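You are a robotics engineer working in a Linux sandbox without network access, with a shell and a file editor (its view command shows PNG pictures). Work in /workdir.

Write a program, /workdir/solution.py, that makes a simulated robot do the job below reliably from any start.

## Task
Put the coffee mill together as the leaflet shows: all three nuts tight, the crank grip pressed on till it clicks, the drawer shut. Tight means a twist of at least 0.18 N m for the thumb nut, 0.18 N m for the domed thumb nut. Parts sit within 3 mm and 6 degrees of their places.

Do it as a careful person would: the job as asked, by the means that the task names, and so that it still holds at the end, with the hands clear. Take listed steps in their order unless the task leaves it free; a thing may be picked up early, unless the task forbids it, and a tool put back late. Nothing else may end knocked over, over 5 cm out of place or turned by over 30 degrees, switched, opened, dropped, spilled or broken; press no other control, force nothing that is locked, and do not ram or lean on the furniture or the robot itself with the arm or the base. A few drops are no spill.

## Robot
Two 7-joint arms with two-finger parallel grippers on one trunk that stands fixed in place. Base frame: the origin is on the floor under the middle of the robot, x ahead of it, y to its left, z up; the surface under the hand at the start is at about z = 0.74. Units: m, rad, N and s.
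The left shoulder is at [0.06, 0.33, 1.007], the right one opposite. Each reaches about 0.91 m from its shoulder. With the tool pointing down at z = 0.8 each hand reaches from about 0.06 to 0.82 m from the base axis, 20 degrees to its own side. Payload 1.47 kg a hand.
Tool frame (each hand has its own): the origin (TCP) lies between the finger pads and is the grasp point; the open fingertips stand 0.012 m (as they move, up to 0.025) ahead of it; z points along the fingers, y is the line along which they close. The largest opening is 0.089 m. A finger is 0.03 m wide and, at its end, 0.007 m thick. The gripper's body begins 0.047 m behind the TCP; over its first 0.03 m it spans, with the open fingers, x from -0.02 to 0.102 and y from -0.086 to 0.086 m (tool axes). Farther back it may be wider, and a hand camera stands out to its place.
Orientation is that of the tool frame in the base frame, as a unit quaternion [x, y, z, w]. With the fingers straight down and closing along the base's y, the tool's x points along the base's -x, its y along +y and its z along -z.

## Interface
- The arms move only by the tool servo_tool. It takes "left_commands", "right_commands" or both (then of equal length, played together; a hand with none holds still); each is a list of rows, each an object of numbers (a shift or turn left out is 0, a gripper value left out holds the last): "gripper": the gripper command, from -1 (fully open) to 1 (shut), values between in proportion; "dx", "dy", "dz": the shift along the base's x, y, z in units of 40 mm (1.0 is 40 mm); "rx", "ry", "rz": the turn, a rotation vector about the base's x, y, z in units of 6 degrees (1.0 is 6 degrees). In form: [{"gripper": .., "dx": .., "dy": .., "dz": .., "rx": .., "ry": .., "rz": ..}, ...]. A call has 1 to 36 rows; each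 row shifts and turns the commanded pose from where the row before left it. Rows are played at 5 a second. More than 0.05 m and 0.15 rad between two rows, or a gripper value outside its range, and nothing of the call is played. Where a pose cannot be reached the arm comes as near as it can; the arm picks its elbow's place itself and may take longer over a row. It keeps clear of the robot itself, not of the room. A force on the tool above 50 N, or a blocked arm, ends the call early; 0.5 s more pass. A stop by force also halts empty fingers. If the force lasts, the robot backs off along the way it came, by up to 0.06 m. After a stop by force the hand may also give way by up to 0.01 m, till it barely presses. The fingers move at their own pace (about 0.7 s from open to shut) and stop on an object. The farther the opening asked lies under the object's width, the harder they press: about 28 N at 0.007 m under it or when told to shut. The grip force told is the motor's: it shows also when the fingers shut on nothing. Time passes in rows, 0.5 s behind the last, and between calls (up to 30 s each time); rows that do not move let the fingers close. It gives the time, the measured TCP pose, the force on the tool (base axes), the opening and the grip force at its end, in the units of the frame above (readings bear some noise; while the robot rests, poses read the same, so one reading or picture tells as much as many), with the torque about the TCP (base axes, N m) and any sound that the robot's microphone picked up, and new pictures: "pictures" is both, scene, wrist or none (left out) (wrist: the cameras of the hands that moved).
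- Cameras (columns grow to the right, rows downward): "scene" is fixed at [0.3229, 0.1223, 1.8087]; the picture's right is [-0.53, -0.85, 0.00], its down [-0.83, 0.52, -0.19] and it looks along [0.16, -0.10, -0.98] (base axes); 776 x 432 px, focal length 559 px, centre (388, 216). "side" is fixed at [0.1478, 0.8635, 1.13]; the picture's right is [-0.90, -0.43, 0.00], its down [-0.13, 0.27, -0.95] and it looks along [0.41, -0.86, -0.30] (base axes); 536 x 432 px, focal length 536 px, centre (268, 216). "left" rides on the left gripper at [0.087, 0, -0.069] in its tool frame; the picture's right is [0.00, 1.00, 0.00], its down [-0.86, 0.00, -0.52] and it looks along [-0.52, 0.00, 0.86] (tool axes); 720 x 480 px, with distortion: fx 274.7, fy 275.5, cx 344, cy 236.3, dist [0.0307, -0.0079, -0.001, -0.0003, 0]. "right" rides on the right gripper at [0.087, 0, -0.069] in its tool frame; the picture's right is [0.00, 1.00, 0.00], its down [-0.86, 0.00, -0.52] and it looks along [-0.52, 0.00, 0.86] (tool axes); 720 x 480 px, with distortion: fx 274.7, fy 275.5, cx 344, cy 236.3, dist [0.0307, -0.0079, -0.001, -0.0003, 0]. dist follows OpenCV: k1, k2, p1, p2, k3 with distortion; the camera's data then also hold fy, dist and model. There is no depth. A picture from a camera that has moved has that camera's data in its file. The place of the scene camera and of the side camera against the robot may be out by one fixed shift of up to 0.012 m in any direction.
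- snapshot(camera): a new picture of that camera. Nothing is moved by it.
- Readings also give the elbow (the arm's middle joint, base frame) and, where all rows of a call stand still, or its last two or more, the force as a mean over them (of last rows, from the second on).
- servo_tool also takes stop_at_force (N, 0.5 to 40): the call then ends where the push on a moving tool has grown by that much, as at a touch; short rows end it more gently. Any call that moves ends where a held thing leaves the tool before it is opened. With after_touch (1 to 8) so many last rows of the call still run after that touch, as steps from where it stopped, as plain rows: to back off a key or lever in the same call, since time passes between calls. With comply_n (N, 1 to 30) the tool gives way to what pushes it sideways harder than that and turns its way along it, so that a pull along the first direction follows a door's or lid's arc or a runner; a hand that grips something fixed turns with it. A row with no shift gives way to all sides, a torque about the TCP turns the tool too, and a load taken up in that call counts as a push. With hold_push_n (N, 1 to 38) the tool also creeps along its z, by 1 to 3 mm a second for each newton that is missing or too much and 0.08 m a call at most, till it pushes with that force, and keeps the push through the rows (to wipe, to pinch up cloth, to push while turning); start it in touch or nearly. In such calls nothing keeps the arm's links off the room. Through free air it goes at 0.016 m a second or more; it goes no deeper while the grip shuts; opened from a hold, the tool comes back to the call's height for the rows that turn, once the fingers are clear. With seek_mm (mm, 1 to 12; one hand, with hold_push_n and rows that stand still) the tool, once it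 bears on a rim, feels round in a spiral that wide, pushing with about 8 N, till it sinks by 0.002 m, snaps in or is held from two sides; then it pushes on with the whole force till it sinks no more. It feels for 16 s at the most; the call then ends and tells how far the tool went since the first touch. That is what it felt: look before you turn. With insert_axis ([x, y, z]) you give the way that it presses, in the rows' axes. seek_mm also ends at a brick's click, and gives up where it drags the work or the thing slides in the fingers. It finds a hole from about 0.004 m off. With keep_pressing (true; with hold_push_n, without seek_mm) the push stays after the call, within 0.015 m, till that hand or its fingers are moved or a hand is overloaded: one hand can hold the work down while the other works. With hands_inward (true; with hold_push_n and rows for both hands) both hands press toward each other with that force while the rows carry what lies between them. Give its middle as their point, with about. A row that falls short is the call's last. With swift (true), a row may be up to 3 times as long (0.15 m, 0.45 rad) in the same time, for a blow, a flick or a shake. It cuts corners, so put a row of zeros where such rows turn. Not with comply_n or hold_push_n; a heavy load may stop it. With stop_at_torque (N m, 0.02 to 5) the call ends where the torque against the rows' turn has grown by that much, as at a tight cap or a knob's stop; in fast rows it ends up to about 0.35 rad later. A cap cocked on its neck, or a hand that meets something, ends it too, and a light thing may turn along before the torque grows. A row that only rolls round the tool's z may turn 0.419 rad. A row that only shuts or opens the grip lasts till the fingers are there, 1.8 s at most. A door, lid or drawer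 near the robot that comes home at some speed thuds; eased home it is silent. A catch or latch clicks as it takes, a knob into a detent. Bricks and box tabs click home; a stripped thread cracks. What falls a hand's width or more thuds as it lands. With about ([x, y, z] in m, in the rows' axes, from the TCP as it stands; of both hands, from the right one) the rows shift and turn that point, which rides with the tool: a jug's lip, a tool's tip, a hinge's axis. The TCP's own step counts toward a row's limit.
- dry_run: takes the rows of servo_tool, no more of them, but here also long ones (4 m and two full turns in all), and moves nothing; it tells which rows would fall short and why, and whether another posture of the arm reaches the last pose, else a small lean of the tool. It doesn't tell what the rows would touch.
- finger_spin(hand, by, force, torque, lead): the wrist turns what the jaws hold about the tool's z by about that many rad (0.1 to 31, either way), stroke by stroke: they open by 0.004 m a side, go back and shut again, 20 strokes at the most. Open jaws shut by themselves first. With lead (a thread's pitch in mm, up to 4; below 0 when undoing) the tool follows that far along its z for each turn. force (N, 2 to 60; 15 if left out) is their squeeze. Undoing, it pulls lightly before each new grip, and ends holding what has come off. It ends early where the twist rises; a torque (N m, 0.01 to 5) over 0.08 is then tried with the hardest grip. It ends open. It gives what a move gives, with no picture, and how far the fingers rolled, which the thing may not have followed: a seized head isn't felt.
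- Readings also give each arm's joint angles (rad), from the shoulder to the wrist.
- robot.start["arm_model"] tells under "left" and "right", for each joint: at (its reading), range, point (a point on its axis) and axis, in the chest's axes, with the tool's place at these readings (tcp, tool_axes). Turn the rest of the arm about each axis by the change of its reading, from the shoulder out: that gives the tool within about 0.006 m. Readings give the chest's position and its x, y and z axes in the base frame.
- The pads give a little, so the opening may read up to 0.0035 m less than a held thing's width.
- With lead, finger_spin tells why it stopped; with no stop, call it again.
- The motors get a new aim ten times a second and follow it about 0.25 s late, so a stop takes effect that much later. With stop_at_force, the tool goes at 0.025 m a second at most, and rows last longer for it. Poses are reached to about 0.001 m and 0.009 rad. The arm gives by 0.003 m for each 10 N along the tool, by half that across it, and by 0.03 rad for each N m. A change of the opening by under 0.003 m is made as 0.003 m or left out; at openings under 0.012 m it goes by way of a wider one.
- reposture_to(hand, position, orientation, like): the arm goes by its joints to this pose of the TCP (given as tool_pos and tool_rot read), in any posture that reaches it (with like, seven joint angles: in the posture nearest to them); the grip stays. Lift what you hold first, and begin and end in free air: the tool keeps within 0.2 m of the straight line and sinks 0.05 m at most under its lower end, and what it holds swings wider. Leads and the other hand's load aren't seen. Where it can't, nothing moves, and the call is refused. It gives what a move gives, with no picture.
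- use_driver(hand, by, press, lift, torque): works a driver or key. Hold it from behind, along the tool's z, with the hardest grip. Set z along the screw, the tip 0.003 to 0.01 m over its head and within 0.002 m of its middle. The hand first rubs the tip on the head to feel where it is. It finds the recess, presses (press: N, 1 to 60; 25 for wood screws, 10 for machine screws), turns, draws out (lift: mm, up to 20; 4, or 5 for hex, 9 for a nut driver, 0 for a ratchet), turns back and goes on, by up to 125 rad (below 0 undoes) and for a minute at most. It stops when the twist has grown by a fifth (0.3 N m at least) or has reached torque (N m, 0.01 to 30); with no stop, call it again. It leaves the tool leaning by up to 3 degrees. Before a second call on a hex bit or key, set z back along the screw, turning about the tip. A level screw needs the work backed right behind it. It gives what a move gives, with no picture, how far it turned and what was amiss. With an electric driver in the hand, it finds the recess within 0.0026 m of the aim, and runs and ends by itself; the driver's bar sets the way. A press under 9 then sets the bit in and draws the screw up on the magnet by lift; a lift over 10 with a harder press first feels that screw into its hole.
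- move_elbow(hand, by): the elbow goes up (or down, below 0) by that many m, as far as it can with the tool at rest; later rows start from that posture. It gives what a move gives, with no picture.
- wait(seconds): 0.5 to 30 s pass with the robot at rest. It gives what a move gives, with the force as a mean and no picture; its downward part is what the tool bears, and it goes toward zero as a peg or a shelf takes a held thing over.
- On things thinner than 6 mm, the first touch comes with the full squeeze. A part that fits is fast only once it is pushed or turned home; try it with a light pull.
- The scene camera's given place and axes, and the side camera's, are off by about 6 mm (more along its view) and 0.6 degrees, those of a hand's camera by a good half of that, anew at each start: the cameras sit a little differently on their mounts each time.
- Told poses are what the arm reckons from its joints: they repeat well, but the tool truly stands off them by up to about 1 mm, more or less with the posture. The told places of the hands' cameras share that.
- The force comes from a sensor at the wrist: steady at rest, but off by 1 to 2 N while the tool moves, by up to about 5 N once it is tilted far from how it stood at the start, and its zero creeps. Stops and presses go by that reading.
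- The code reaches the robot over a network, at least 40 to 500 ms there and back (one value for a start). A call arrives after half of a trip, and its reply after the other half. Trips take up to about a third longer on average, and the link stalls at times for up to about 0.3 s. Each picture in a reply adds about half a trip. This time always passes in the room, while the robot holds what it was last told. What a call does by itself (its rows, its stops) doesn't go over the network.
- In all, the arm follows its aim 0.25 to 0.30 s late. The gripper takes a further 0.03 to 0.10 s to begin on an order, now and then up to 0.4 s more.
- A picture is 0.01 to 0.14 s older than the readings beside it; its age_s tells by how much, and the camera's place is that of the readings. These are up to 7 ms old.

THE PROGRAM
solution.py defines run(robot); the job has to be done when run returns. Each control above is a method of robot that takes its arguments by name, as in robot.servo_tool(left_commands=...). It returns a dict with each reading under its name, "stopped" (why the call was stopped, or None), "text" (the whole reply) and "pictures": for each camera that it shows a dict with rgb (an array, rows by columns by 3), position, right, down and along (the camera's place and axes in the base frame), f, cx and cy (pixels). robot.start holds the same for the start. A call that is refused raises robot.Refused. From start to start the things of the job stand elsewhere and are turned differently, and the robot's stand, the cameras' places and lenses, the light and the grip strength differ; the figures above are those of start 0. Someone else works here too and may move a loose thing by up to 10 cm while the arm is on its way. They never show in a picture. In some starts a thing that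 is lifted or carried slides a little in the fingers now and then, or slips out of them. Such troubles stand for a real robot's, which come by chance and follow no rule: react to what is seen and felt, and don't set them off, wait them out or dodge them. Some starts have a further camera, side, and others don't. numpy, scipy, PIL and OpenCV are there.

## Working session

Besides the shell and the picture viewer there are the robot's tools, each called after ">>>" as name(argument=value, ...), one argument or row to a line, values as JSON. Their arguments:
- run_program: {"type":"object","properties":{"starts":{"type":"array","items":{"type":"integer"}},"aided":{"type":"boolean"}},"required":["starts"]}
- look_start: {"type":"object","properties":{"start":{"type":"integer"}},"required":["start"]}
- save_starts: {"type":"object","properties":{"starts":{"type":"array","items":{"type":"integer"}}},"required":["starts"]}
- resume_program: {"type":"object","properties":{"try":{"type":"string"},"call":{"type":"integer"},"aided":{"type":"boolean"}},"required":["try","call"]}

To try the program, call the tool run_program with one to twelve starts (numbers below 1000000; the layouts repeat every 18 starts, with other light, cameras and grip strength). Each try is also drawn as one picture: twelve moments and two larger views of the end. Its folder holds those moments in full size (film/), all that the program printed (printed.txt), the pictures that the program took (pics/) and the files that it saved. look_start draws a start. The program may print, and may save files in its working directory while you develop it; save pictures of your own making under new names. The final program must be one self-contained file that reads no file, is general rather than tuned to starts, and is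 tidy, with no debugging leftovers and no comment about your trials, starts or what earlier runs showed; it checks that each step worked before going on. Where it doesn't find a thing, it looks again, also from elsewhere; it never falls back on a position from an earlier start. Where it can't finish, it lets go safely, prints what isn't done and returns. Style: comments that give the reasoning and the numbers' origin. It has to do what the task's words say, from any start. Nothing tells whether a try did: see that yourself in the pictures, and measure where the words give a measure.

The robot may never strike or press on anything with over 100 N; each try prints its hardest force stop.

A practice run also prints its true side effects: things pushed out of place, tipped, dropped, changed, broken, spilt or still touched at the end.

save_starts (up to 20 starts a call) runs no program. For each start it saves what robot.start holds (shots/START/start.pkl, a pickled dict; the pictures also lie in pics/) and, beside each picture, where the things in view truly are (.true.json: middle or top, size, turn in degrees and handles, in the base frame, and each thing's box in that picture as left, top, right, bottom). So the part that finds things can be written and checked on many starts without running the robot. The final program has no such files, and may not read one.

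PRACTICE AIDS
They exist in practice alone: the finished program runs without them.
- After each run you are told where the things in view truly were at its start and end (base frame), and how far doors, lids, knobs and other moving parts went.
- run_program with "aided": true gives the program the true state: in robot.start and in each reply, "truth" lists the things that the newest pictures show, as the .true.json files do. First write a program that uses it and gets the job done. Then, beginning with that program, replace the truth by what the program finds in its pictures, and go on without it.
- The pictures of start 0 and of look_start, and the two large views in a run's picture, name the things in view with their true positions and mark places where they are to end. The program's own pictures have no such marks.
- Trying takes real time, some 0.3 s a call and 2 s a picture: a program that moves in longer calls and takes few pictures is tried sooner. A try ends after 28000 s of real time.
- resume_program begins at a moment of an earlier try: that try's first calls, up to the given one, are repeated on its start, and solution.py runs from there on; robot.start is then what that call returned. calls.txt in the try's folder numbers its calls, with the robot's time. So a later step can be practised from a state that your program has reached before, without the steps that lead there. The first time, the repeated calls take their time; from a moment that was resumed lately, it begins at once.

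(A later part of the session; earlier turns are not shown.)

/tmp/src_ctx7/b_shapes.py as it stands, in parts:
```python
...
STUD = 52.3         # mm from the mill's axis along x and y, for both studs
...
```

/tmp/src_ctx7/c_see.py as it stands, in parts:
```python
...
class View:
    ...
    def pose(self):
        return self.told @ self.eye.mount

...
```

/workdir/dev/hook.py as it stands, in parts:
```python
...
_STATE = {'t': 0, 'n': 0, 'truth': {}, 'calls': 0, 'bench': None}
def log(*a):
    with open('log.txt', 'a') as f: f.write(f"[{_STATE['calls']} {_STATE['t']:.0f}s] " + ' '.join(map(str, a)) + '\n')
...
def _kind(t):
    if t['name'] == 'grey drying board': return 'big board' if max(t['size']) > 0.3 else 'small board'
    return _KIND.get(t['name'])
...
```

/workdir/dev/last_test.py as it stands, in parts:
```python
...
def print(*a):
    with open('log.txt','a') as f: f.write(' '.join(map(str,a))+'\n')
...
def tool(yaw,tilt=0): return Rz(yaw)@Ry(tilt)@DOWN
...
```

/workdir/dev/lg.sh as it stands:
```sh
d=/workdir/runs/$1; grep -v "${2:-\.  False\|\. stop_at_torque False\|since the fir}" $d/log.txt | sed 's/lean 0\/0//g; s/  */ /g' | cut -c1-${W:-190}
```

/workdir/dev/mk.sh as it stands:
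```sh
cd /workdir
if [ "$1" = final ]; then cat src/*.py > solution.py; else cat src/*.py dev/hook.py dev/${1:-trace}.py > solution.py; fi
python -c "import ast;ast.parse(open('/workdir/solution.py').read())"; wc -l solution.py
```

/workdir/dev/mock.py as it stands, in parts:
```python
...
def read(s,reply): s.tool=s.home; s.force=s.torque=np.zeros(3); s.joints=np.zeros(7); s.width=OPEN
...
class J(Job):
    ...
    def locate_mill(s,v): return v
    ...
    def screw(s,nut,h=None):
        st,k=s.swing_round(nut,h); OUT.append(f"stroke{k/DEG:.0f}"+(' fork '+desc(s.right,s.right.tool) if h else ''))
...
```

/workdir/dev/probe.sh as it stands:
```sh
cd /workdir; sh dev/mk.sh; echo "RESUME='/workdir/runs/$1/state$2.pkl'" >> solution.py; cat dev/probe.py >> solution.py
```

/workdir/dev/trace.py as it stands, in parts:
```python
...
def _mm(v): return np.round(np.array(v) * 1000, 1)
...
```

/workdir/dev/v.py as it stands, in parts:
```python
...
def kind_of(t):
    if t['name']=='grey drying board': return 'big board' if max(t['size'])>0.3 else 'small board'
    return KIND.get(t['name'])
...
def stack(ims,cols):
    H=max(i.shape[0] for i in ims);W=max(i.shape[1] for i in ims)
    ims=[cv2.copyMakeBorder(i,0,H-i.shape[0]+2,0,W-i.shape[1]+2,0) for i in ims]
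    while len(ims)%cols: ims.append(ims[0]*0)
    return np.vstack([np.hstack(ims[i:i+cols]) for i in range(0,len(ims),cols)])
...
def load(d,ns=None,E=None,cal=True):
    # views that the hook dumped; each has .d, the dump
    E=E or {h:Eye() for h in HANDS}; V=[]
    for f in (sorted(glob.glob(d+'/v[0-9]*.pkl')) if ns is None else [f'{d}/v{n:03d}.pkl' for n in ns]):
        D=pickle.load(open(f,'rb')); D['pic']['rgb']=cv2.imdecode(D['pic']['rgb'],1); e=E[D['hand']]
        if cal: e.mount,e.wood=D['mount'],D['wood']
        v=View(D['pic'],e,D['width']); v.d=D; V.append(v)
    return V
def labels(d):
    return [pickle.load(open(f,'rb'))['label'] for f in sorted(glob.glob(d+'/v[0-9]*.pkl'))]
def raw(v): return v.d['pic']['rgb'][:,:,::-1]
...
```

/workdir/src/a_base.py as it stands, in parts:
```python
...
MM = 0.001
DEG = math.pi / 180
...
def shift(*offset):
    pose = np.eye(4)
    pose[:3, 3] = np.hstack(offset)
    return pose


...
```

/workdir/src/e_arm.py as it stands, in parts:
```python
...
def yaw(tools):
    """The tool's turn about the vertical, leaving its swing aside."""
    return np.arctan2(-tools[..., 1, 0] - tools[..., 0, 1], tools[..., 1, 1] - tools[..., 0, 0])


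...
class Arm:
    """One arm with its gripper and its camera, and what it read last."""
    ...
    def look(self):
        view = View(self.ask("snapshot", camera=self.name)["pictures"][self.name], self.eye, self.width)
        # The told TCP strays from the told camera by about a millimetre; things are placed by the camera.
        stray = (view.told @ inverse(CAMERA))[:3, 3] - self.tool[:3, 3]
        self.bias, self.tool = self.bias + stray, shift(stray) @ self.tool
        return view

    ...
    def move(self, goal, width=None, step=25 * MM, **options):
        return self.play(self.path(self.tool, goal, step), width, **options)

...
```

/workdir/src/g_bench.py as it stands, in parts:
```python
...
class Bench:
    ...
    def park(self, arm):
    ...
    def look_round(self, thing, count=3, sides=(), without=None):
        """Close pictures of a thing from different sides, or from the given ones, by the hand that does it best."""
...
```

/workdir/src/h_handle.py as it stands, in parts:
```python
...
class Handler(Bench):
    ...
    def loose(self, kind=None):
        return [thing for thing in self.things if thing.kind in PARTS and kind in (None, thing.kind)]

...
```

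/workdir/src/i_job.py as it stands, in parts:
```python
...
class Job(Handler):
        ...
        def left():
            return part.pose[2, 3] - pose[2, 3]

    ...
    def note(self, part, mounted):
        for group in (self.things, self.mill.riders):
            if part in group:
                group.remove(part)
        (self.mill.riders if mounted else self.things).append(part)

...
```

```bash
cd /workdir; cat > dev/probe.py <<'E'
def probe(job):
    nut = job.loose('nut')[0]; job.note(nut, True)
    job.locate_mill(job.look_round(job.mill))
    nut.move(job.mill.pose @ shift(-STUD * MM, -STUD * MM, 0.097))
    old = Arm.send
    def send(arm, steps, width=None, **o):
        r = old(arm, steps, width, **o)
        log('  s', len(steps), ','.join(o), _mm(arm.tool[:3, 3] - nut.pose[:3, 3]), f'yaw {yaw(arm.tool)/DEG:.0f}', 'F', arm.force, 'T', arm.torque, f'w {arm.width*1000:.1f}')
        return r
    Arm.send = send
    job.screw(nut)
    job.left.look(); log([(t['centre'], t['yaw']) for t in _STATE['truth'] if _kind(t) == 'body'])
    job.park(job.left); Arm.send = old
    job.look_round(job.mill, 1); log([(t['centre'], t['yaw']) for t in _STATE['truth'] if _kind(t) == 'body'])
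E
sh dev/probe.sh 033_start65 06
```

```text
2169 solution.py
```

>>> resume_program(
  try="033_start65",
  call=434,
  aided=true,
)

```text
start 65: the program ran to its end; ended at 921 s after 93 calls; force stops 0; side effects: none; picture: runs/034_start65/film.png
truly, at the start (base frame, m): coffee mill body middle [0.635, 0.144, 0.791], turned 96.0 degrees; burr spindle middle [0.492, 0.028, 0.808], turned 180.0 degrees; ring burr middle [0.598, 0.003, 0.76], turned -26.0 degrees; red hopper middle [0.568, -0.225, 0.772], turned -90.0 degrees; white bush middle [0.527, 0.464, 0.754], turned -24.0 degrees; thrust washer middle [0.458, -0.047, 0.752], turned -110.0 degrees; crank middle [0.59, -0.118, 0.757], turned 176.0 degrees; grounds drawer middle [0.643, 0.489, 0.771], turned -122.0 degrees; thumb nut middle [0.486, 0.402, 0.756], turned -124.0 degrees; thumb nut middle [0.553, 0.303, 0.756], turned -143.0 degrees; domed thumb nut middle [0.45, -0.206, 0.759], turned 66.0 degrees; crank grip middle [0.505, -0.128, 0.765], turned 19.0 degrees; grey drying board middle [0.54, -0.135, 0.748], turned -90.0 degrees; grey drying board middle [0.566, 0.388, 0.744], turned -98.0 degrees
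truly, at the end (base frame, m): coffee mill body middle [0.497, 0.162, 0.791], turned -170.0 degrees; burr spindle middle [0.497, 0.161, 0.864], turned 177.0 degrees; ring burr middle [0.498, 0.162, 0.824], turned 117.0 degrees; red hopper middle [0.497, 0.161, 0.85], turned -170.0 degrees; white bush middle [0.527, 0.464, 0.754], turned -24.0 degrees; thrust washer middle [0.458, -0.047, 0.752], turned -110.0 degrees; crank middle [0.59, -0.118, 0.757], turned 176.0 degrees; grounds drawer middle [0.643, 0.489, 0.771], turned -122.0 degrees; thumb nut middle [0.54, 0.222, 0.839], turned -110.0 degrees; thumb nut middle [0.455, 0.102, 0.839], turned 29.0 degrees; domed thumb nut middle [0.45, -0.206, 0.759], turned 65.0 degrees; crank grip middle [0.505, -0.128, 0.765], turned 18.0 degrees; grey drying board middle [0.54, -0.135, 0.748], turned -90.0 degrees; grey drying board middle [0.566, 0.388, 0.744], turned -98.0 degrees; coffee mill leaflet middle [0.879, 0.072, 0.873], turned -103.0 degrees
```

```bash
cd /workdir; sh dev/lg.sh 034_start65 "\. stop" | cut -d']' -f2- | sed 's/stop_at_torque/T/' | awk 'NR>8' | head -75
```

```text
 s 4 T [-0.3 0.4 24.7] yaw -163 F [-1.3 1.5 -0.6] T [-0.02 -0.02 -0.01] w 24.5
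 s 7 [-0.1 0.3 25.5] yaw -93 F [-1.9 0.5 -0.6] T [-0.03 0.02 -0.02] w 24.5
 s 4 T [-0.3 0.4 25.4] yaw -163 F [-0.3 0.2 -0.6] T [-0.02 0.01 -0.02] w 24.5
 s 7 [-0.1 0.2 25.6] yaw -93 F [-0.6 0.6 -0.5] T [-0.03 0.01 0.02] w 24.8
 s 4 T [-0.4 0.4 25.4] yaw -163 F [-2.3 1.6 0.2] T [ 0. -0.02 0.01] w 24.8
 s 7 [-0. 0.6 25.7] yaw -93 F [-0.7 0.1 -0.3] T [ 0.01 0.02 -0.02] w 24.5
 s 4 T [ 0.1 0.5 25.5] yaw -163 F [ 0.1 0.1 -0.4] T [ 0.01 0.02 -0.01] w 24.5
 s 7 [-0.1 0.1 25.3] yaw -93 F [ 0.4 0. -0.4] T [-0.01 0.02 -0.02] w 24.5
 s 4 T [-0.5 0.4 25.1] yaw -163 F [-4.2 0.3 0.6] T [-0.03 -0.01 0.01] w 24.5
 s 7 [-0. 0.5 25.5] yaw -93 F [-0.6 1.4 0.2] T [ 0.04 0.06 -0.01] w 24.8
 s 4 T [-0.1 0.5 25.3] yaw -163 F [ 0.3 0.7 -0.6] T [-0.05 0.01 -0.01] w 24.8
 s 7 [-0.1 0.4 25.3] yaw -93 F [ 0.4 0. -0.5] T [0.01 0.04 0.02] w 24.5
 s 4 T [-0.3 0.5 25.2] yaw -163 F [ 0.4 0. -0.6] T [-0.02 0.07 0.01] w 24.5
 s 7 [-0.1 0.1 25.3] yaw -93 F [ 0.7 -0.6 -0.4] T [-0.06 0.04 0.01] w 24.5
 s 4 T [-0.6 0.4 25.1] yaw -163 F [ 0.3 0. -0.5] T [-0.05 0.07 0.01] w 24.5
 s 7 [-0. 0.5 25.2] yaw -93 F [ 0.2 0.1 -0.3] T [-0.01 0.04 0.01] w 24.8
 s 4 T [-0.1 0.5 25. ] yaw -163 F [ 0. 0.2 -0.5] T [-0.04 0.03 -0.01] w 24.8
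 s 7 [-0. 0.5 25.4] yaw -93 F [-0.1 0.1 -0.1] T [-0.02 -0.03 0.01] w 24.5
 s 4 T [-0.1 0.5 25.2] yaw -163 F [ 0. 0. -0.1] T [-0.02 0.02 -0.02] w 24.5
 s 7 [-0.2 0.2 25.9] yaw -93 F [ 0.5 0.7 -0.4] T [-0.02 -0.03 0.01] w 24.5
 s 4 T [-0.6 0.6 25.7] yaw -163 F [-0.3 0.7 -0.5] T [-0.01 -0.01 -0.03] w 24.5
 s 7 [-0.1 -0.1 25.7] yaw -93 F [-0.2 -0.7 0.4] T [-0.01 0.01 0.01] w 24.8
 s 4 T [-0.9 0.3 25.6] yaw -163 F [-0.2 0.6 -0.3] T [-0.05 -0.01 -0.04] w 24.8
 s 7 [-0.7 0.4 25.1] yaw -93 F [-2.3 1.4 0.4] T [ 0. -0.06 0.01] w 24.5
 s 4 T [-1.5 0.9 24.8] yaw -163 F [-2.1 1.8 0.3] T [-0.05 -0.04 0.01] w 24.5
 s 7 [-0.6 0.2 25. ] yaw -93 F [-2.5 -0.2 -0.3] T [-0.01 0.03 0.01] w 24.5
 s 4 T [-1.6 0.8 24.9] yaw -163 F [-4.6 0.8 0.8] T [-0.01 -0.01 0.01] w 24.5
 s 7 [-0.8 0.5 25.3] yaw -93 F [ 0.1 -0.5 -0.5] T [-0.02 0.02 0. ] w 24.8
 s 4 T [-1.4 0.9 25.3] yaw -163 F [-2.3 1.4 0.3] T [-0.03 -0.03 0.01] w 24.8
 s 7 [-0.5 0.6 25.6] yaw -93 F [-0.7 1.2 -0.1] T [0.01 0.04 0.01] w 24.5
 s 4 T [-1. 1.1 25.3] yaw -163 F [-2.3 2.2 0.3] T [0. 0.01 0.02] w 24.5
 s 7 [-0.6 0. 25.7] yaw -93 F [ 0.3 0.1 -0.3] T [-0.06 0.04 0.02] w 24.8
 s 4 T [-1.9 0.8 25.3] yaw -163 F [-3.5 1. 0.8] T [-0.05 0.03 0.02] w 24.8
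 s 7 [-1.1 0.6 25.6] yaw -92 F [ 0.9 0.4 -0.2] T [ 0. -0.01 0.01] w 24.8
 s 4 T [-2. 1.4 25.3] yaw -163 F [-2. 2.2 0.3] T [-0.08 -0.05 0.01] w 24.8
 s 7 [-1. 0.5 25.6] yaw -92 F [-0.8 0.5 -0.2] T [-0.04 0.02 0. ] w 24.5
 s 4 T [-2. 1.3 25.4] yaw -163 F [-2.5 2. 0.3] T [-0.07 0. 0.02] w 24.5
 s 7 [-1. 0.1 25.8] yaw -93 F [ 0.6 -0.1 -0.7] T [-0.04 0.04 0.01] w 24.8
 s 4 T [-2.3 1.2 25.7] yaw -163 F [-2.5 2.1 0.3] T [-0.04 -0.03 0.01] w 24.8
 s 7 [-1.8 0.2 25.5] yaw -93 F [-1.2 1.3 0. ] T [-0.02 -0.03 0.03] w 24.8
 s 4 T [-3.1 1.6 25.7] yaw -163 F [-4.2 3.5 0.7] T [-0.05 0.02 0.02] w 24.8
 s 7 [-1.6 0.3 24.4] yaw -93 F [ 1.3 -0.2 -0.5] T [-0.03 0.01 0.01] w 24.0
 s 4 T [-3.2 1.5 24.6] yaw -163 F [-1.8 2.2 -0.5] T [-0.04 -0.05 0.01] w 24.0
 s 7 [-2. 0.5 25.6] yaw -93 F [ 0.8 0.8 -0.6] T [-0.02 0.01 0.01] w 24.8
 s 4 T [-3.6 1.8 25.4] yaw -163 F [-3.9 3.3 0.7] T [-0.15 0.05 0.04] w 24.8
 s 7 [-2. 0.9 25.5] yaw -93 F [ 1.6 0.3 -0.4] T [-0.04 0. 0.01] w 24.8
 s 4 T [-3.3 1.9 25.2] yaw -163 F [-2.3 2.7 0.4] T [-0.08 0.01 0.01] w 24.8
 s 7 [-2.4 1.5 25.6] yaw -93 F [-0.2 0.4 -0.5] T [-0.07 -0.03 0.01] w 24.5
 s 4 T [-3.6 2.3 25.4] yaw -163 F [-2.1 2. 0.2] T [-0.08 0.04 0.01] w 24.5
 s 7 [-2.6 1.2 25.5] yaw -93 F [ 0.5 -0.2 -0.6] T [-0.05 0.02 0. ] w 24.8
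 s 4 T [-3.8 2.4 25.3] yaw -163 F [-3.6 1.5 -0.5] T [-0.06 0.01 0.02] w 24.8
 s 7 [-2.6 1.3 26.2] yaw -92 F [ 0.3 0.4 -0.3] T [-0.02 -0.02 0.02] w 24.8
 s 4 T [-4. 2.4 26. ] yaw -163 F [-2.2 2. 0.2] T [0.01 0.07 0.01] w 24.8
 s 7 [-3. 1.1 25.1] yaw -93 F [ 0.5 -0.1 -0.4] T [-0.03 -0.01 0.01] w 24.5
 s 4 T [-4.6 2.5 25.2] yaw -163 F [-5.9 1.8 2.3] T [-0.15 0.08 0.02] w 24.5
 s 7 [-3.3 0.8 25.3] yaw -93 F [ 1. 0.1 -0.3] T [-0.04 0.02 0.03] w 24.8
 s 4 T [-5.2 2.5 25.2] yaw -163 F [-5. 1.4 2.1] T [-0.04 0.04 0.02] w 24.8
 s 7 [-3.2 1.3 24.8] yaw -93 F [ 0.5 0.4 -0.4] T [-0.01 -0.01 0.02] w 24.8
 s 4 T [-4.8 2.6 24.7] yaw -163 F [-2.9 2.5 0.2] T [-0.05 0.01 0.03] w 24.8
 s 7 [-3.5 1.6 25.2] yaw -93 F [ 0.5 -0.3 0. ] T [-0.05 -0.03 0.02] w 24.5
 s 4 T [-4.4 2.7 24.8] yaw -152 F [ 1.1 1.4 -0.4] T [-0.05 -0.03 -0.18] w 24.0
 s 7 [-4.1 2.3 25.3] yaw -93 F [1.3 1.2 1.6] T [0.01 0.13 0.03] w 24.0
 s 1 [-4.2 2.4 25.3] yaw -94 F [ 3.1 -0.9 -0.4] T [0.02 0.05 0.21] w 24.5
 s 1 [-4.2 2.5 25.2] yaw -96 F [ 0.4 -0.1 -0.1] T [-0.04 -0.05 0.28] w 24.5
 s 1 [-4.5 2.4 25. ] yaw -97 F [-0.3 0.2 -0.3] T [-0.04 -0.03 -0.01] w 33.5
 screwed 33 ssssssssssssssssssssssssssssssS 21 28
 [([0.497, 0.162, 0.791], -170.0)]
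 s 3 [-5.5 2.2 86.6] yaw -97 F [-0.3 0.1 -0.5] T [-0.02 -0.03 0. ] w 33.5
 s 22 [-202.6 222. 207.9] yaw 110 F [-0.2 0.1 -0.3] T [-0.02 -0.01 -0.01] w 88.7
 [([0.497, 0.162, 0.791], -170.0)]
```

```bash
cd /workdir; W=190 sh dev/lg.sh 033_start61 | awk '/STEP 12/{f=1} f' | head -30; echo; W=190 sh dev/lg.sh 033_start58 | awk '/STEP 8/{f=1} f' | head -24
```

```text
[937 1609s] STEP 12 put the drawer in cpu 229
[946 1624s] close drawer 0.49 err [-0. 0.7 -0.9] yaw 0.0
[947 1624s] plan drawer l t0 s-49 > l t0 s111 1+2+0
[958 1649s] picked w 4.1 F [-0.9 -0.1 -1. ]
[969 1672s] . stop_at_force True [ 0.4 0.1 -4.3] z 798.1 yaw -87 F [-0.9 -0.1 -0.2] Tz -0.02 w 4.1
[979 1685s] . stop_at_force True [ 1.5 -15.7 0.8] z 792.7 yaw -86 F [-1.6 -0.1 2.1] Tz 0.03 w 0.0
[987 1694s] seated False drawer 0.12 [ 5.8 -1.5 0.3] [0. 0. 0.] | mill 0.32 err [-0.1 -0.7 -0.2] yaw -0.2
[987 1694s] TROUBLE in install_drawer the drawer isn't shut
[1012 1733s] . stop_at_force True [ 0.9 -14.3 1.3] z 792.4 yaw -86 F [-1.7 0.1 2.6] Tz 0.03 w 0.0
[1020 1742s] seated False drawer 0.06 [ 1.4 -1.9 0.3] [0. 0. 0.] | mill 0.33 err [-0.4 -0.6 -0.2] yaw -0.2
[1020 1742s] TROUBLE in install_drawer the drawer isn't shut
[1047 1780s] . stop_at_force True [ 1. -15.3 0.6] z 792.1 yaw -86 F [-1.2 0.5 0.6] Tz 0.05 w 0.0
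[1055 1789s] seated False drawer 0.12 [ 5.9 -1.1 0.3] [0. 0. 0.] | mill 0.31 err [-0.2 -0.5 -0.3] yaw -0.2
[1055 1789s] TROUBLE in install_drawer the drawer isn't shut
[1083 1832s] . stop_at_force True [ 1.8 -16.4 1.7] z 792.1 yaw -86 F [-0.6 0.8 1.9] Tz 0.08 w 0.0
[1091 1840s] seated False drawer 0.07 [-0.6 -2.7 -0. ] [-0. 0. -0.] | mill 0.33 err [-0.3 -1.3 -0.3] yaw -0.2
[1091 1840s] TROUBLE in install_drawer the drawer isn't shut
[1155 1943s] . stop_at_force True [ 1.2 -15.4 1.5] z 792.4 yaw -86 F [-1.6 0.2 2.2] Tz 0.03 w 0.0
[1163 1953s] seated False drawer 0.09 [ 1.9 -1.1 0.1] [ 0. 0. -0.] | mill 0.33 err [ 0.5 -1.1 -0.4] yaw -0.1
[1163 1953s] TROUBLE in install_drawer the drawer isn't shut
[1186 1988s] . stop_at_force True [ 2.2 -16.7 1.5] z 792.6 yaw -87 F [-1. 0.7 1.8] Tz 0.06 w 0.0
[1194 1998s] seated False drawer 0.06 [ 0.9 -1.9 0.2] [0. 0. 0.] | mill 0.32 err [-0.6 -0.5 -0.3] yaw -0.5
[1194 1998s] TROUBLE in install_drawer the drawer isn't shut
[1194 1998s] GAVE UP it went wrong six times
[1202 2012s] END cpu 255

[612 1180s] STEP 8 fit the washer cpu 315
[627 1207s] close washer 0.42 err [ 2.1 0.4 -5.5] lean 15/16
[627 1207s] TROUBLE in fetch there is no place to set the washer down
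[648 1253s] seated False washer 0.05 [-5.9 -2.9 -1. ] [-10. 1. 0.] | mill 0.42 err [-0.1 -0.8 -0.4] yaw -0.9
[661 1276s] close washer 0.54 err [ 0.7 -0.7 -4.6] lean 15/16
[661 1276s] TROUBLE in fetch there is no place to set the washer down
[681 1318s] seated False washer 0.05 [1.2 1.4 2. ] [-4. -2. -0.] | mill 0.45 err [-0.7 -1.3 -0.2] yaw -0.9
[694 1342s] close washer 0.37 err [ 2.4 0.3 -5.5] lean 15/16
[694 1342s] TROUBLE in fetch there is no place to set the washer down
[715 1387s] seated False washer 0.02 [-0.8 -0. 2.1] [-3. 3. -0.] | mill 0.43 err [-0.3 -1.2 -0.3] yaw -0.9
[729 1411s] close washer 0.56 err [-0.3 -0.8 -4. ] lean 16/16
[729 1411s] TROUBLE in fetch there is no place to set the washer down
[795 1561s] close drawer 0.52 err [ 0.5 -1.4 -0.5] yaw -0.0
[807 1594s] close grip 0.18 err [ 2. 2.7 -2.8] lean 90/0
[816 1612s] close grip 0.16 err [ 1.5 -0.7 -2.6] lean 90/0
[828 1660s] close grip 0.07 err [131. 467.3 -8.1] 
[839 1693s] close grip -0.00 err [ 128. -148.2 -9.9] lean 90/0
[893 1810s] close grip 0.01 err [ -1.6 605.6 -0.4] lean 60/0
[904 1833s] close grip 0.05 err [131.5 511.5 -8.5] lean 96/0
[915 1863s] close grip 0.12 err [127.1 -29. -7.3] lean 130/0
[965 1968s] close grip 0.04 err [ 57.2 -351.8 -7.4] lean 128/0
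[977 1994s] close grip 0.10 err [-28.4 176.5 -9.8] lean 90/0
[988 2019s] close grip 0.09 err [ 27. 195.7 -9.7] lean 91/0
[988 2019s] TROUBLE in locate the grip can't be found
```

```bash
cd /workdir; python - <<'E'
exec(open('dev/v.py').read())
d='runs/033_start61'
fs=sorted(glob.glob(d+'/v[0-9]*.pkl')); L=labels(d)
ns=[i for i,l in enumerate(L) if l and l[1]=='drawer']; print([(n,L[n][0]) for n in ns][:14])
V=load(d,ns[3:9]); cv2.imwrite('view/a.png',stack([cv2.resize(raw(v),(450,300)) for v in V],3))
for v in V: print(v.d['call'],[(t['centre'],t['yaw'],t['tilt']) for t in v.d['truth'] if kind_of(t) in('drawer','body')])
E
```

```text
[(135, 'locate'), (136, 'locate'), (137, 'locate'), (138, 'pick'), (139, 'pick'), (140, 'seated'), (141, 'seated'), (142, 'seated'), (143, 'seated'), (144, 'seated'), (145, 'seated'), (146, 'seated'), (147, 'seated'), (148, 'seated')]
950 [([0.487, 0.091, 0.791], -176.0, 0), ([0.656, 0.425, 0.772], 46.0, 0)]
962 [([0.487, 0.091, 0.791], -176.0, 0), ([0.477, 0.237, 0.89], -176.0, 0)]
984 [([0.487, 0.091, 0.791], -176.0, 0), ([0.481, 0.167, 0.777], -177.0, 12)]
987 [([0.487, 0.091, 0.791], -176.0, 0), ([0.481, 0.167, 0.777], -177.0, 12)]
996 [([0.487, 0.091, 0.791], -176.0, 0), ([0.481, 0.167, 0.777], -177.0, 12)]
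1000 [([0.487, 0.091, 0.791], -176.0, 0), ([0.481, 0.167, 0.777], -177.0, 12)]
```

View /workdir/view/a.png

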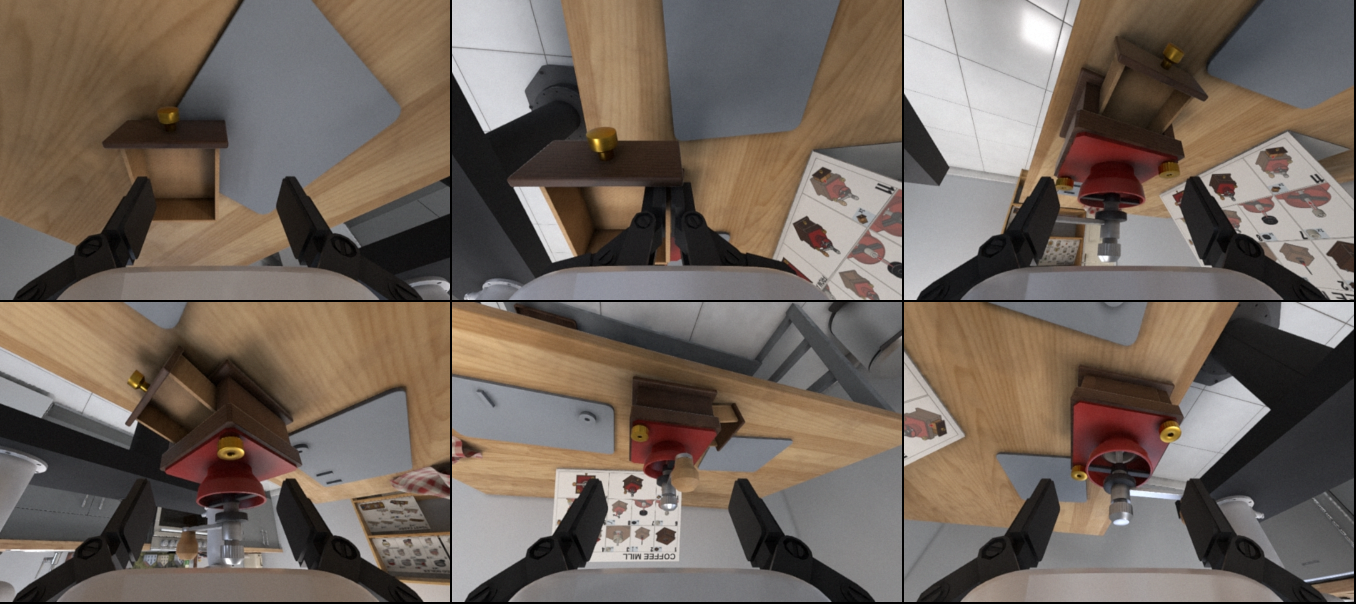

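```bash
cd /workdir; wc -l src/*; cat src/a_base.py src/b_shapes.py
```

```text
    92 src/a_base.py
   157 src/b_shapes.py
   281 src/c_see.py
   291 src/d_find.py
   197 src/e_arm.py
   179 src/f_plan.py
   229 src/g_bench.py
   221 src/h_handle.py
   380 src/i_job.py
  2027 total
"""Puts the coffee mill together with two arms, by sight and touch."""
import contextlib
import copy
import functools
import itertools
import math

import cv2
import numpy as np
from scipy import ndimage
from scipy.linalg import block_diag
from scipy.spatial.transform import Rotation

MM = 0.001
DEG = math.pi / 180
X, Y, Z = np.eye(3)
TABLE = 0.74                # height of the table top, from the task
HANDS = ("left", "right")


# ---------------------------------------------------------------- poses
# A pose is a 4 x 4 matrix that takes points of a part or a tool to the base frame.

def shift(*offset):
    pose = np.eye(4)
    pose[:3, 3] = np.hstack(offset)
    return pose


def turn(axis, angle=1.0):
    pose = np.eye(4)
    pose[:3, :3] = Rotation.from_rotvec(np.asarray(axis) * angle).as_matrix()
    return pose


def raised(pose, height):
    return shift(0, 0, height) @ pose


def inverse(pose):
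    back = np.eye(4)
    back[:3, :3] = pose[:3, :3].T
    back[:3, 3] = -pose[:3, 3] @ pose[:3, :3]
    return back


def carry(pose, points):
    return points @ pose[:3, :3].T + pose[:3, 3]


def nudged(pose, step):
    """The pose shifted by step[:3] and turned about its own origin by step[3:], in base axes."""
    return shift(pose[:3, 3] + step[:3]) @ turn(step[3:]) @ shift(-pose[:3, 3]) @ pose


def difference(pose, start):
    """The step that nudges start to pose."""
    return np.r_[pose[:3, 3] - start[:3, 3],
                 Rotation.from_matrix(pose[:3, :3] @ start[:3, :3].T).as_rotvec()]


def heading(pose):
    return math.atan2(pose[1, 0], pose[0, 0])


def lean(pose):
    return math.acos(np.clip(pose[2, 2], -1, 1))


def levelled(pose):
    """The like pose that stands flat on the table."""
    return shift(pose[:2, 3], TABLE) @ turn(Z, heading(pose))


def wrap(angle, period=2 * math.pi):
    return (angle + period / 2) % period - period / 2


def dot(a, b):
    return (a * b).sum(-1)


def norm(vectors):
    return np.linalg.norm(vectors, axis=-1)


def unit(vectors):
    return vectors / (norm(vectors)[..., None] + 1e-12)


def grid(*axes):
    return np.stack(np.meshgrid(*axes, indexing="ij"), -1)


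# ---------------------------------------------------------------- shapes

class Solid:
    """An outline swept round a rectangle, all in mm.

    The outline lists (distance outside the rectangle, height) from the bottom up; core is the
    rectangle's half size. A core of nothing gives a turned part, a distance of 0 a sharp box.
    A solid without material is a hole in the solids before it.
    """

    def __init__(self, material, outline, core=(0, 0), at=(0, 0, 0), about=(0, 0, 0)):
        self.material = material
        self.outline = np.array(outline, float) * MM
        self.core = np.array(core, float) * MM
        self.pose = shift(np.array(at) * MM) @ turn(about, DEG)

    def holds(self, points):
        local = carry(inverse(self.pose), points)
        out = np.abs(local[..., :2]) - self.core
        distance = norm(np.maximum(out, 0)) + np.minimum(out.max(-1), 0)
        return distance < np.interp(local[..., 2], *self.outline.T[::-1], left=-1, right=-1)

    def edges(self, spacing):
        """Rows of (point, tangent, face normal, next face normal).

        Creases have no normals, as they show from every side. The other rows lie on a round
        flank, and show only where it turns away from the camera.
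        """
        rows, nothing = [], np.zeros(3)
        angles = (np.arange(48) + 0.5) * 7.5 * DEG

        def outward(angle):
            return np.array([math.cos(angle), math.sin(angle), 0])

        def rim(angle, distance, height):
            way = outward(angle)
            corner = np.sign(way) * np.r_[self.core + min(distance, 0), 0]
            return corner + max(distance, 0) * way + height * Z

        def line(a, b, normals=(nothing, nothing)):
            count = max(1, round(norm(b - a) / spacing))
            if norm(b - a) > 1e-5:
                rows.extend([a + (b - a) * (k + 0.5) / count, unit(b - a), *normals] for k in range(count))

        for distance, height in self.outline:
            count = 4 * max(2, round(distance * math.pi / 2 / spacing))
            for start in np.arange(count) * 2 * math.pi / count:
                a, middle, b = start + np.array([1e-6, 0.5, 1 - 1e-6]) * 2 * math.pi / count
                line(rim(a - 1e-5, distance, height), rim(a, distance, height))
                if distance > 0:
                    rows.append([rim(middle, distance, height), outward(middle + 90 * DEG), nothing, nothing])
        for low, high in zip(self.outline, self.outline[1:]):
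            wider, rise = high - low
            if max(low[0], high[0]) <= 0:
                for angle in angles[6::12]:
                    line(rim(angle, *low), rim(angle, *high))
            elif rise > 0.3 * MM:
                for angle in angles:
                    normals = [rise * outward(angle + side * 3.75 * DEG) - wider * Z for side in (-1, 1)]
                    line(rim(angle, *low), rim(angle, *high), normals)
        rows = np.array(rows) @ self.pose[:3, :3].T
        rows[:, 0] += self.pose[:3, 3]
        return rows


class Shape:
    """A thing's geometry: its edges, a sample of its coloured surface and a grid of distances."""

    def __init__(self, cell, solids, turned=False):
        self.cell, self.turned = cell * MM, turned
        edges = np.vstack([solid.edges(1.5 * self.cell) for solid in solids])
        self.low, self.high = edges[:, 0].min(0), edges[:, 0].max(0)
        self.middle, self.radius = (self.low + self.high) / 2, norm(self.high - self.low) / 2
        self.origin = self.low - 11.5 * self.cell
        cells = grid(*(np.arange(a, b + 12 * self.cell, self.cell) for a, b in zip(self.origin, self.high)))
        owner = np.zeros(cells.shape[:3], int)
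        for number, solid in enumerate(solids, 1):
            owner[solid.holds(cells)] = number if solid.material else 0
        outside, inside = (ndimage.distance_transform_edt(mask) for mask in (owner == 0, owner > 0))
        self.distances = (np.where(owner, 0.5 - inside, outside - 0.5) * self.cell).astype(np.float32)
        slope = np.stack(np.gradient(ndimage.gaussian_filter(self.distances, 0.8)), -1)

        self.edges = edges[np.abs(self.distance(edges[:, 0])) < 1.3 * self.cell]
        self.edge_out = unit(slope[self.index(self.edges[:, 0])])
        self.surface = cells[inside == 1]
        self.flip = shift(2 * self.middle) @ turn(Y, 180 * DEG)
        skin = np.argwhere(inside == 1)
        skin = tuple(skin[np.random.default_rng(0).permutation(len(skin))[:3000]].T)
        self.skin_out = unit(slope[skin])
        self.skin = cells[skin] + self.skin_out * self.cell / 2
        self.materials = np.array([solids[number - 1].material for number in owner[skin]])

    def index(self, points):
        cells = ((points - self.origin) / self.cell + 0.5).astype(np.int32)
        return tuple(cells[..., axis].clip(0, size - 1) for axis, size in enumerate(self.distances.shape))

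    def distance(self, points):
        """How far the points lie outside the shape; under 0 inside, and no more than the grid's rim."""
        return self.distances[self.index(points)]


def rod(material, radius, bottom, top, x=0, y=0):
    return Solid(material, [(radius, bottom), (radius, top)], at=(x, y, 0))


def box(material, half_x, half_y, bottom, top, x=0, y=0):
    return Solid(material, [(0, bottom), (0, top)], (half_x, half_y), (x, y, 0))


STUD = 52.3         # mm from the mill's axis along x and y, for both studs
THROW = 85          # mm from the crank's hub to its pin
BOARD = 8           # mm, the thickness of the drying boards


def make_shapes():
    """The parts as measured in close pictures; z is up as they sit in the mill."""
    studs = [(STUD, STUD), (-STUD, -STUD)]
    return {
        "body": Shape(1.5, [
            Solid("walnut", [(4, 0), (4, 11), (2, 13)], (68.5, 68.5)),
            box("walnut", 62.5, 62.5, 13, 62.5), box(None, 45, 56.5, 13, 62.5, y=-6),
            box("walnut", 68.2, 68.2, 62.5, 86), rod(None, 26, 72, 86), rod(None, 21.3, 62.5, 72),
            box("iron", 21.3, 3.2, 64, 72), rod("iron", 11.7, 64, 72), rod(None, 5, 64, 72),
            *(rod("steel", 2.8, 86, 102, *stud) for stud in studs)]),
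        "spindle": Shape(0.8, [
            rod("steel", 4, 0, 8), Solid("steel", [(16, 8), (16, 11.5), (8, 28)]),
            rod("steel", 4.6, 28, 91), rod("steel", 4.4, 91, 107.5), rod("steel", 3, 107.5, 119.5)], True),
        "ring": Shape(0.8, [rod("ceramic", 24.8, 0, 24), rod(None, 20.3, 0, 24)], True),
        "hopper": Shape(1.2, [
            Solid("red", [(7.2, 0), (7.2, 4.7)], (57, 57)), *(rod(None, 3.5, 0, 4.7, *stud) for stud in studs),
            Solid("red", [(29.3, 4.7), (29.6, 15), (36.3, 25), (40.6, 48)]),
            Solid(None, [(24.5, 0), (26, 14), (33.3, 24), (38.6, 48)]),
            box("iron", 38, 3.8, 42, 46.5), rod("iron", 10.8, 38, 48), rod(None, 5.4, 38, 48)]),
        "nut": Shape(0.6, [rod("brass", 7.4, 0, 4.9), rod("brass", 12.5, 4.9, 15.7), rod(None, 3.3, 0, 15.7)], True),
        "bush": Shape(0.6, [rod("white", 8.8, 0, 11.7), rod(None, 5.5, 0, 11.7)], True),
        "washer": Shape(0.6, [rod("black", 19, 0, 7.8), rod(None, 5.5, 0, 7.8)], True),
        "crank": Shape(0.7, [
            rod("steel", 10.8, 0, 17.3), box("steel", 33, 5.6, 0.5, 4.7, x=43), rod("steel", 9.6, 0.5, 4.7, x=THROW),
            rod("steel", 3.3, 4.7, 19, x=THROW), rod(None, 4.4, 0, 17.3)]),
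        "dome": Shape(0.6, [
            rod("steel", 7.8, 0, 4.9), Solid("steel", [(12.4, 4.9), (12.4, 16), (8, 21.2)]),
            rod(None, 3.9, 0, 12)], True),
        "grip": Shape(0.7, [
            Solid("beech", [(9.7, 0), (9.7, 7.2), (15, 16.4), (15, 26.4), (9, 33.5)]), rod(None, 3.4, 0, 15)], True),
        "drawer": Shape(1.2, [
            box("beech", 43.6, 54.2, 0, 37.8, y=11.2), box(None, 40.4, 52.6, 2.5, 37.8, y=9.6),
            box("walnut", 50.8, 2.8, 0.3, 47.5, y=-45.8),
            Solid("brass", [(4.5, 0), (4.5, 8), (9, 11), (9, 18)], at=(0, -49, 24.8), about=(90, 0, 0))]),
        "big board": Shape(2, [
            Solid("grey", [(12, 0), (12, BOARD)], (83, 158)), rod("grey", 16, 8, 17, -55, 122),
            rod(None, 4.5, 8, 17, -55, 122), *(box("grey", 18, 3, 8, 15, -60, y) for y in (-124, -44))]),
        "small board": Shape(2, [Solid("grey", [(12, 0), (12, BOARD)], (83, 88))]),
        "leaflet": Shape(5, [
            Solid("paper", [(0, -5), (0, 0)], (210, 148.5), (0, 67, 132.5), (63, 0, 0))]),
    }
```

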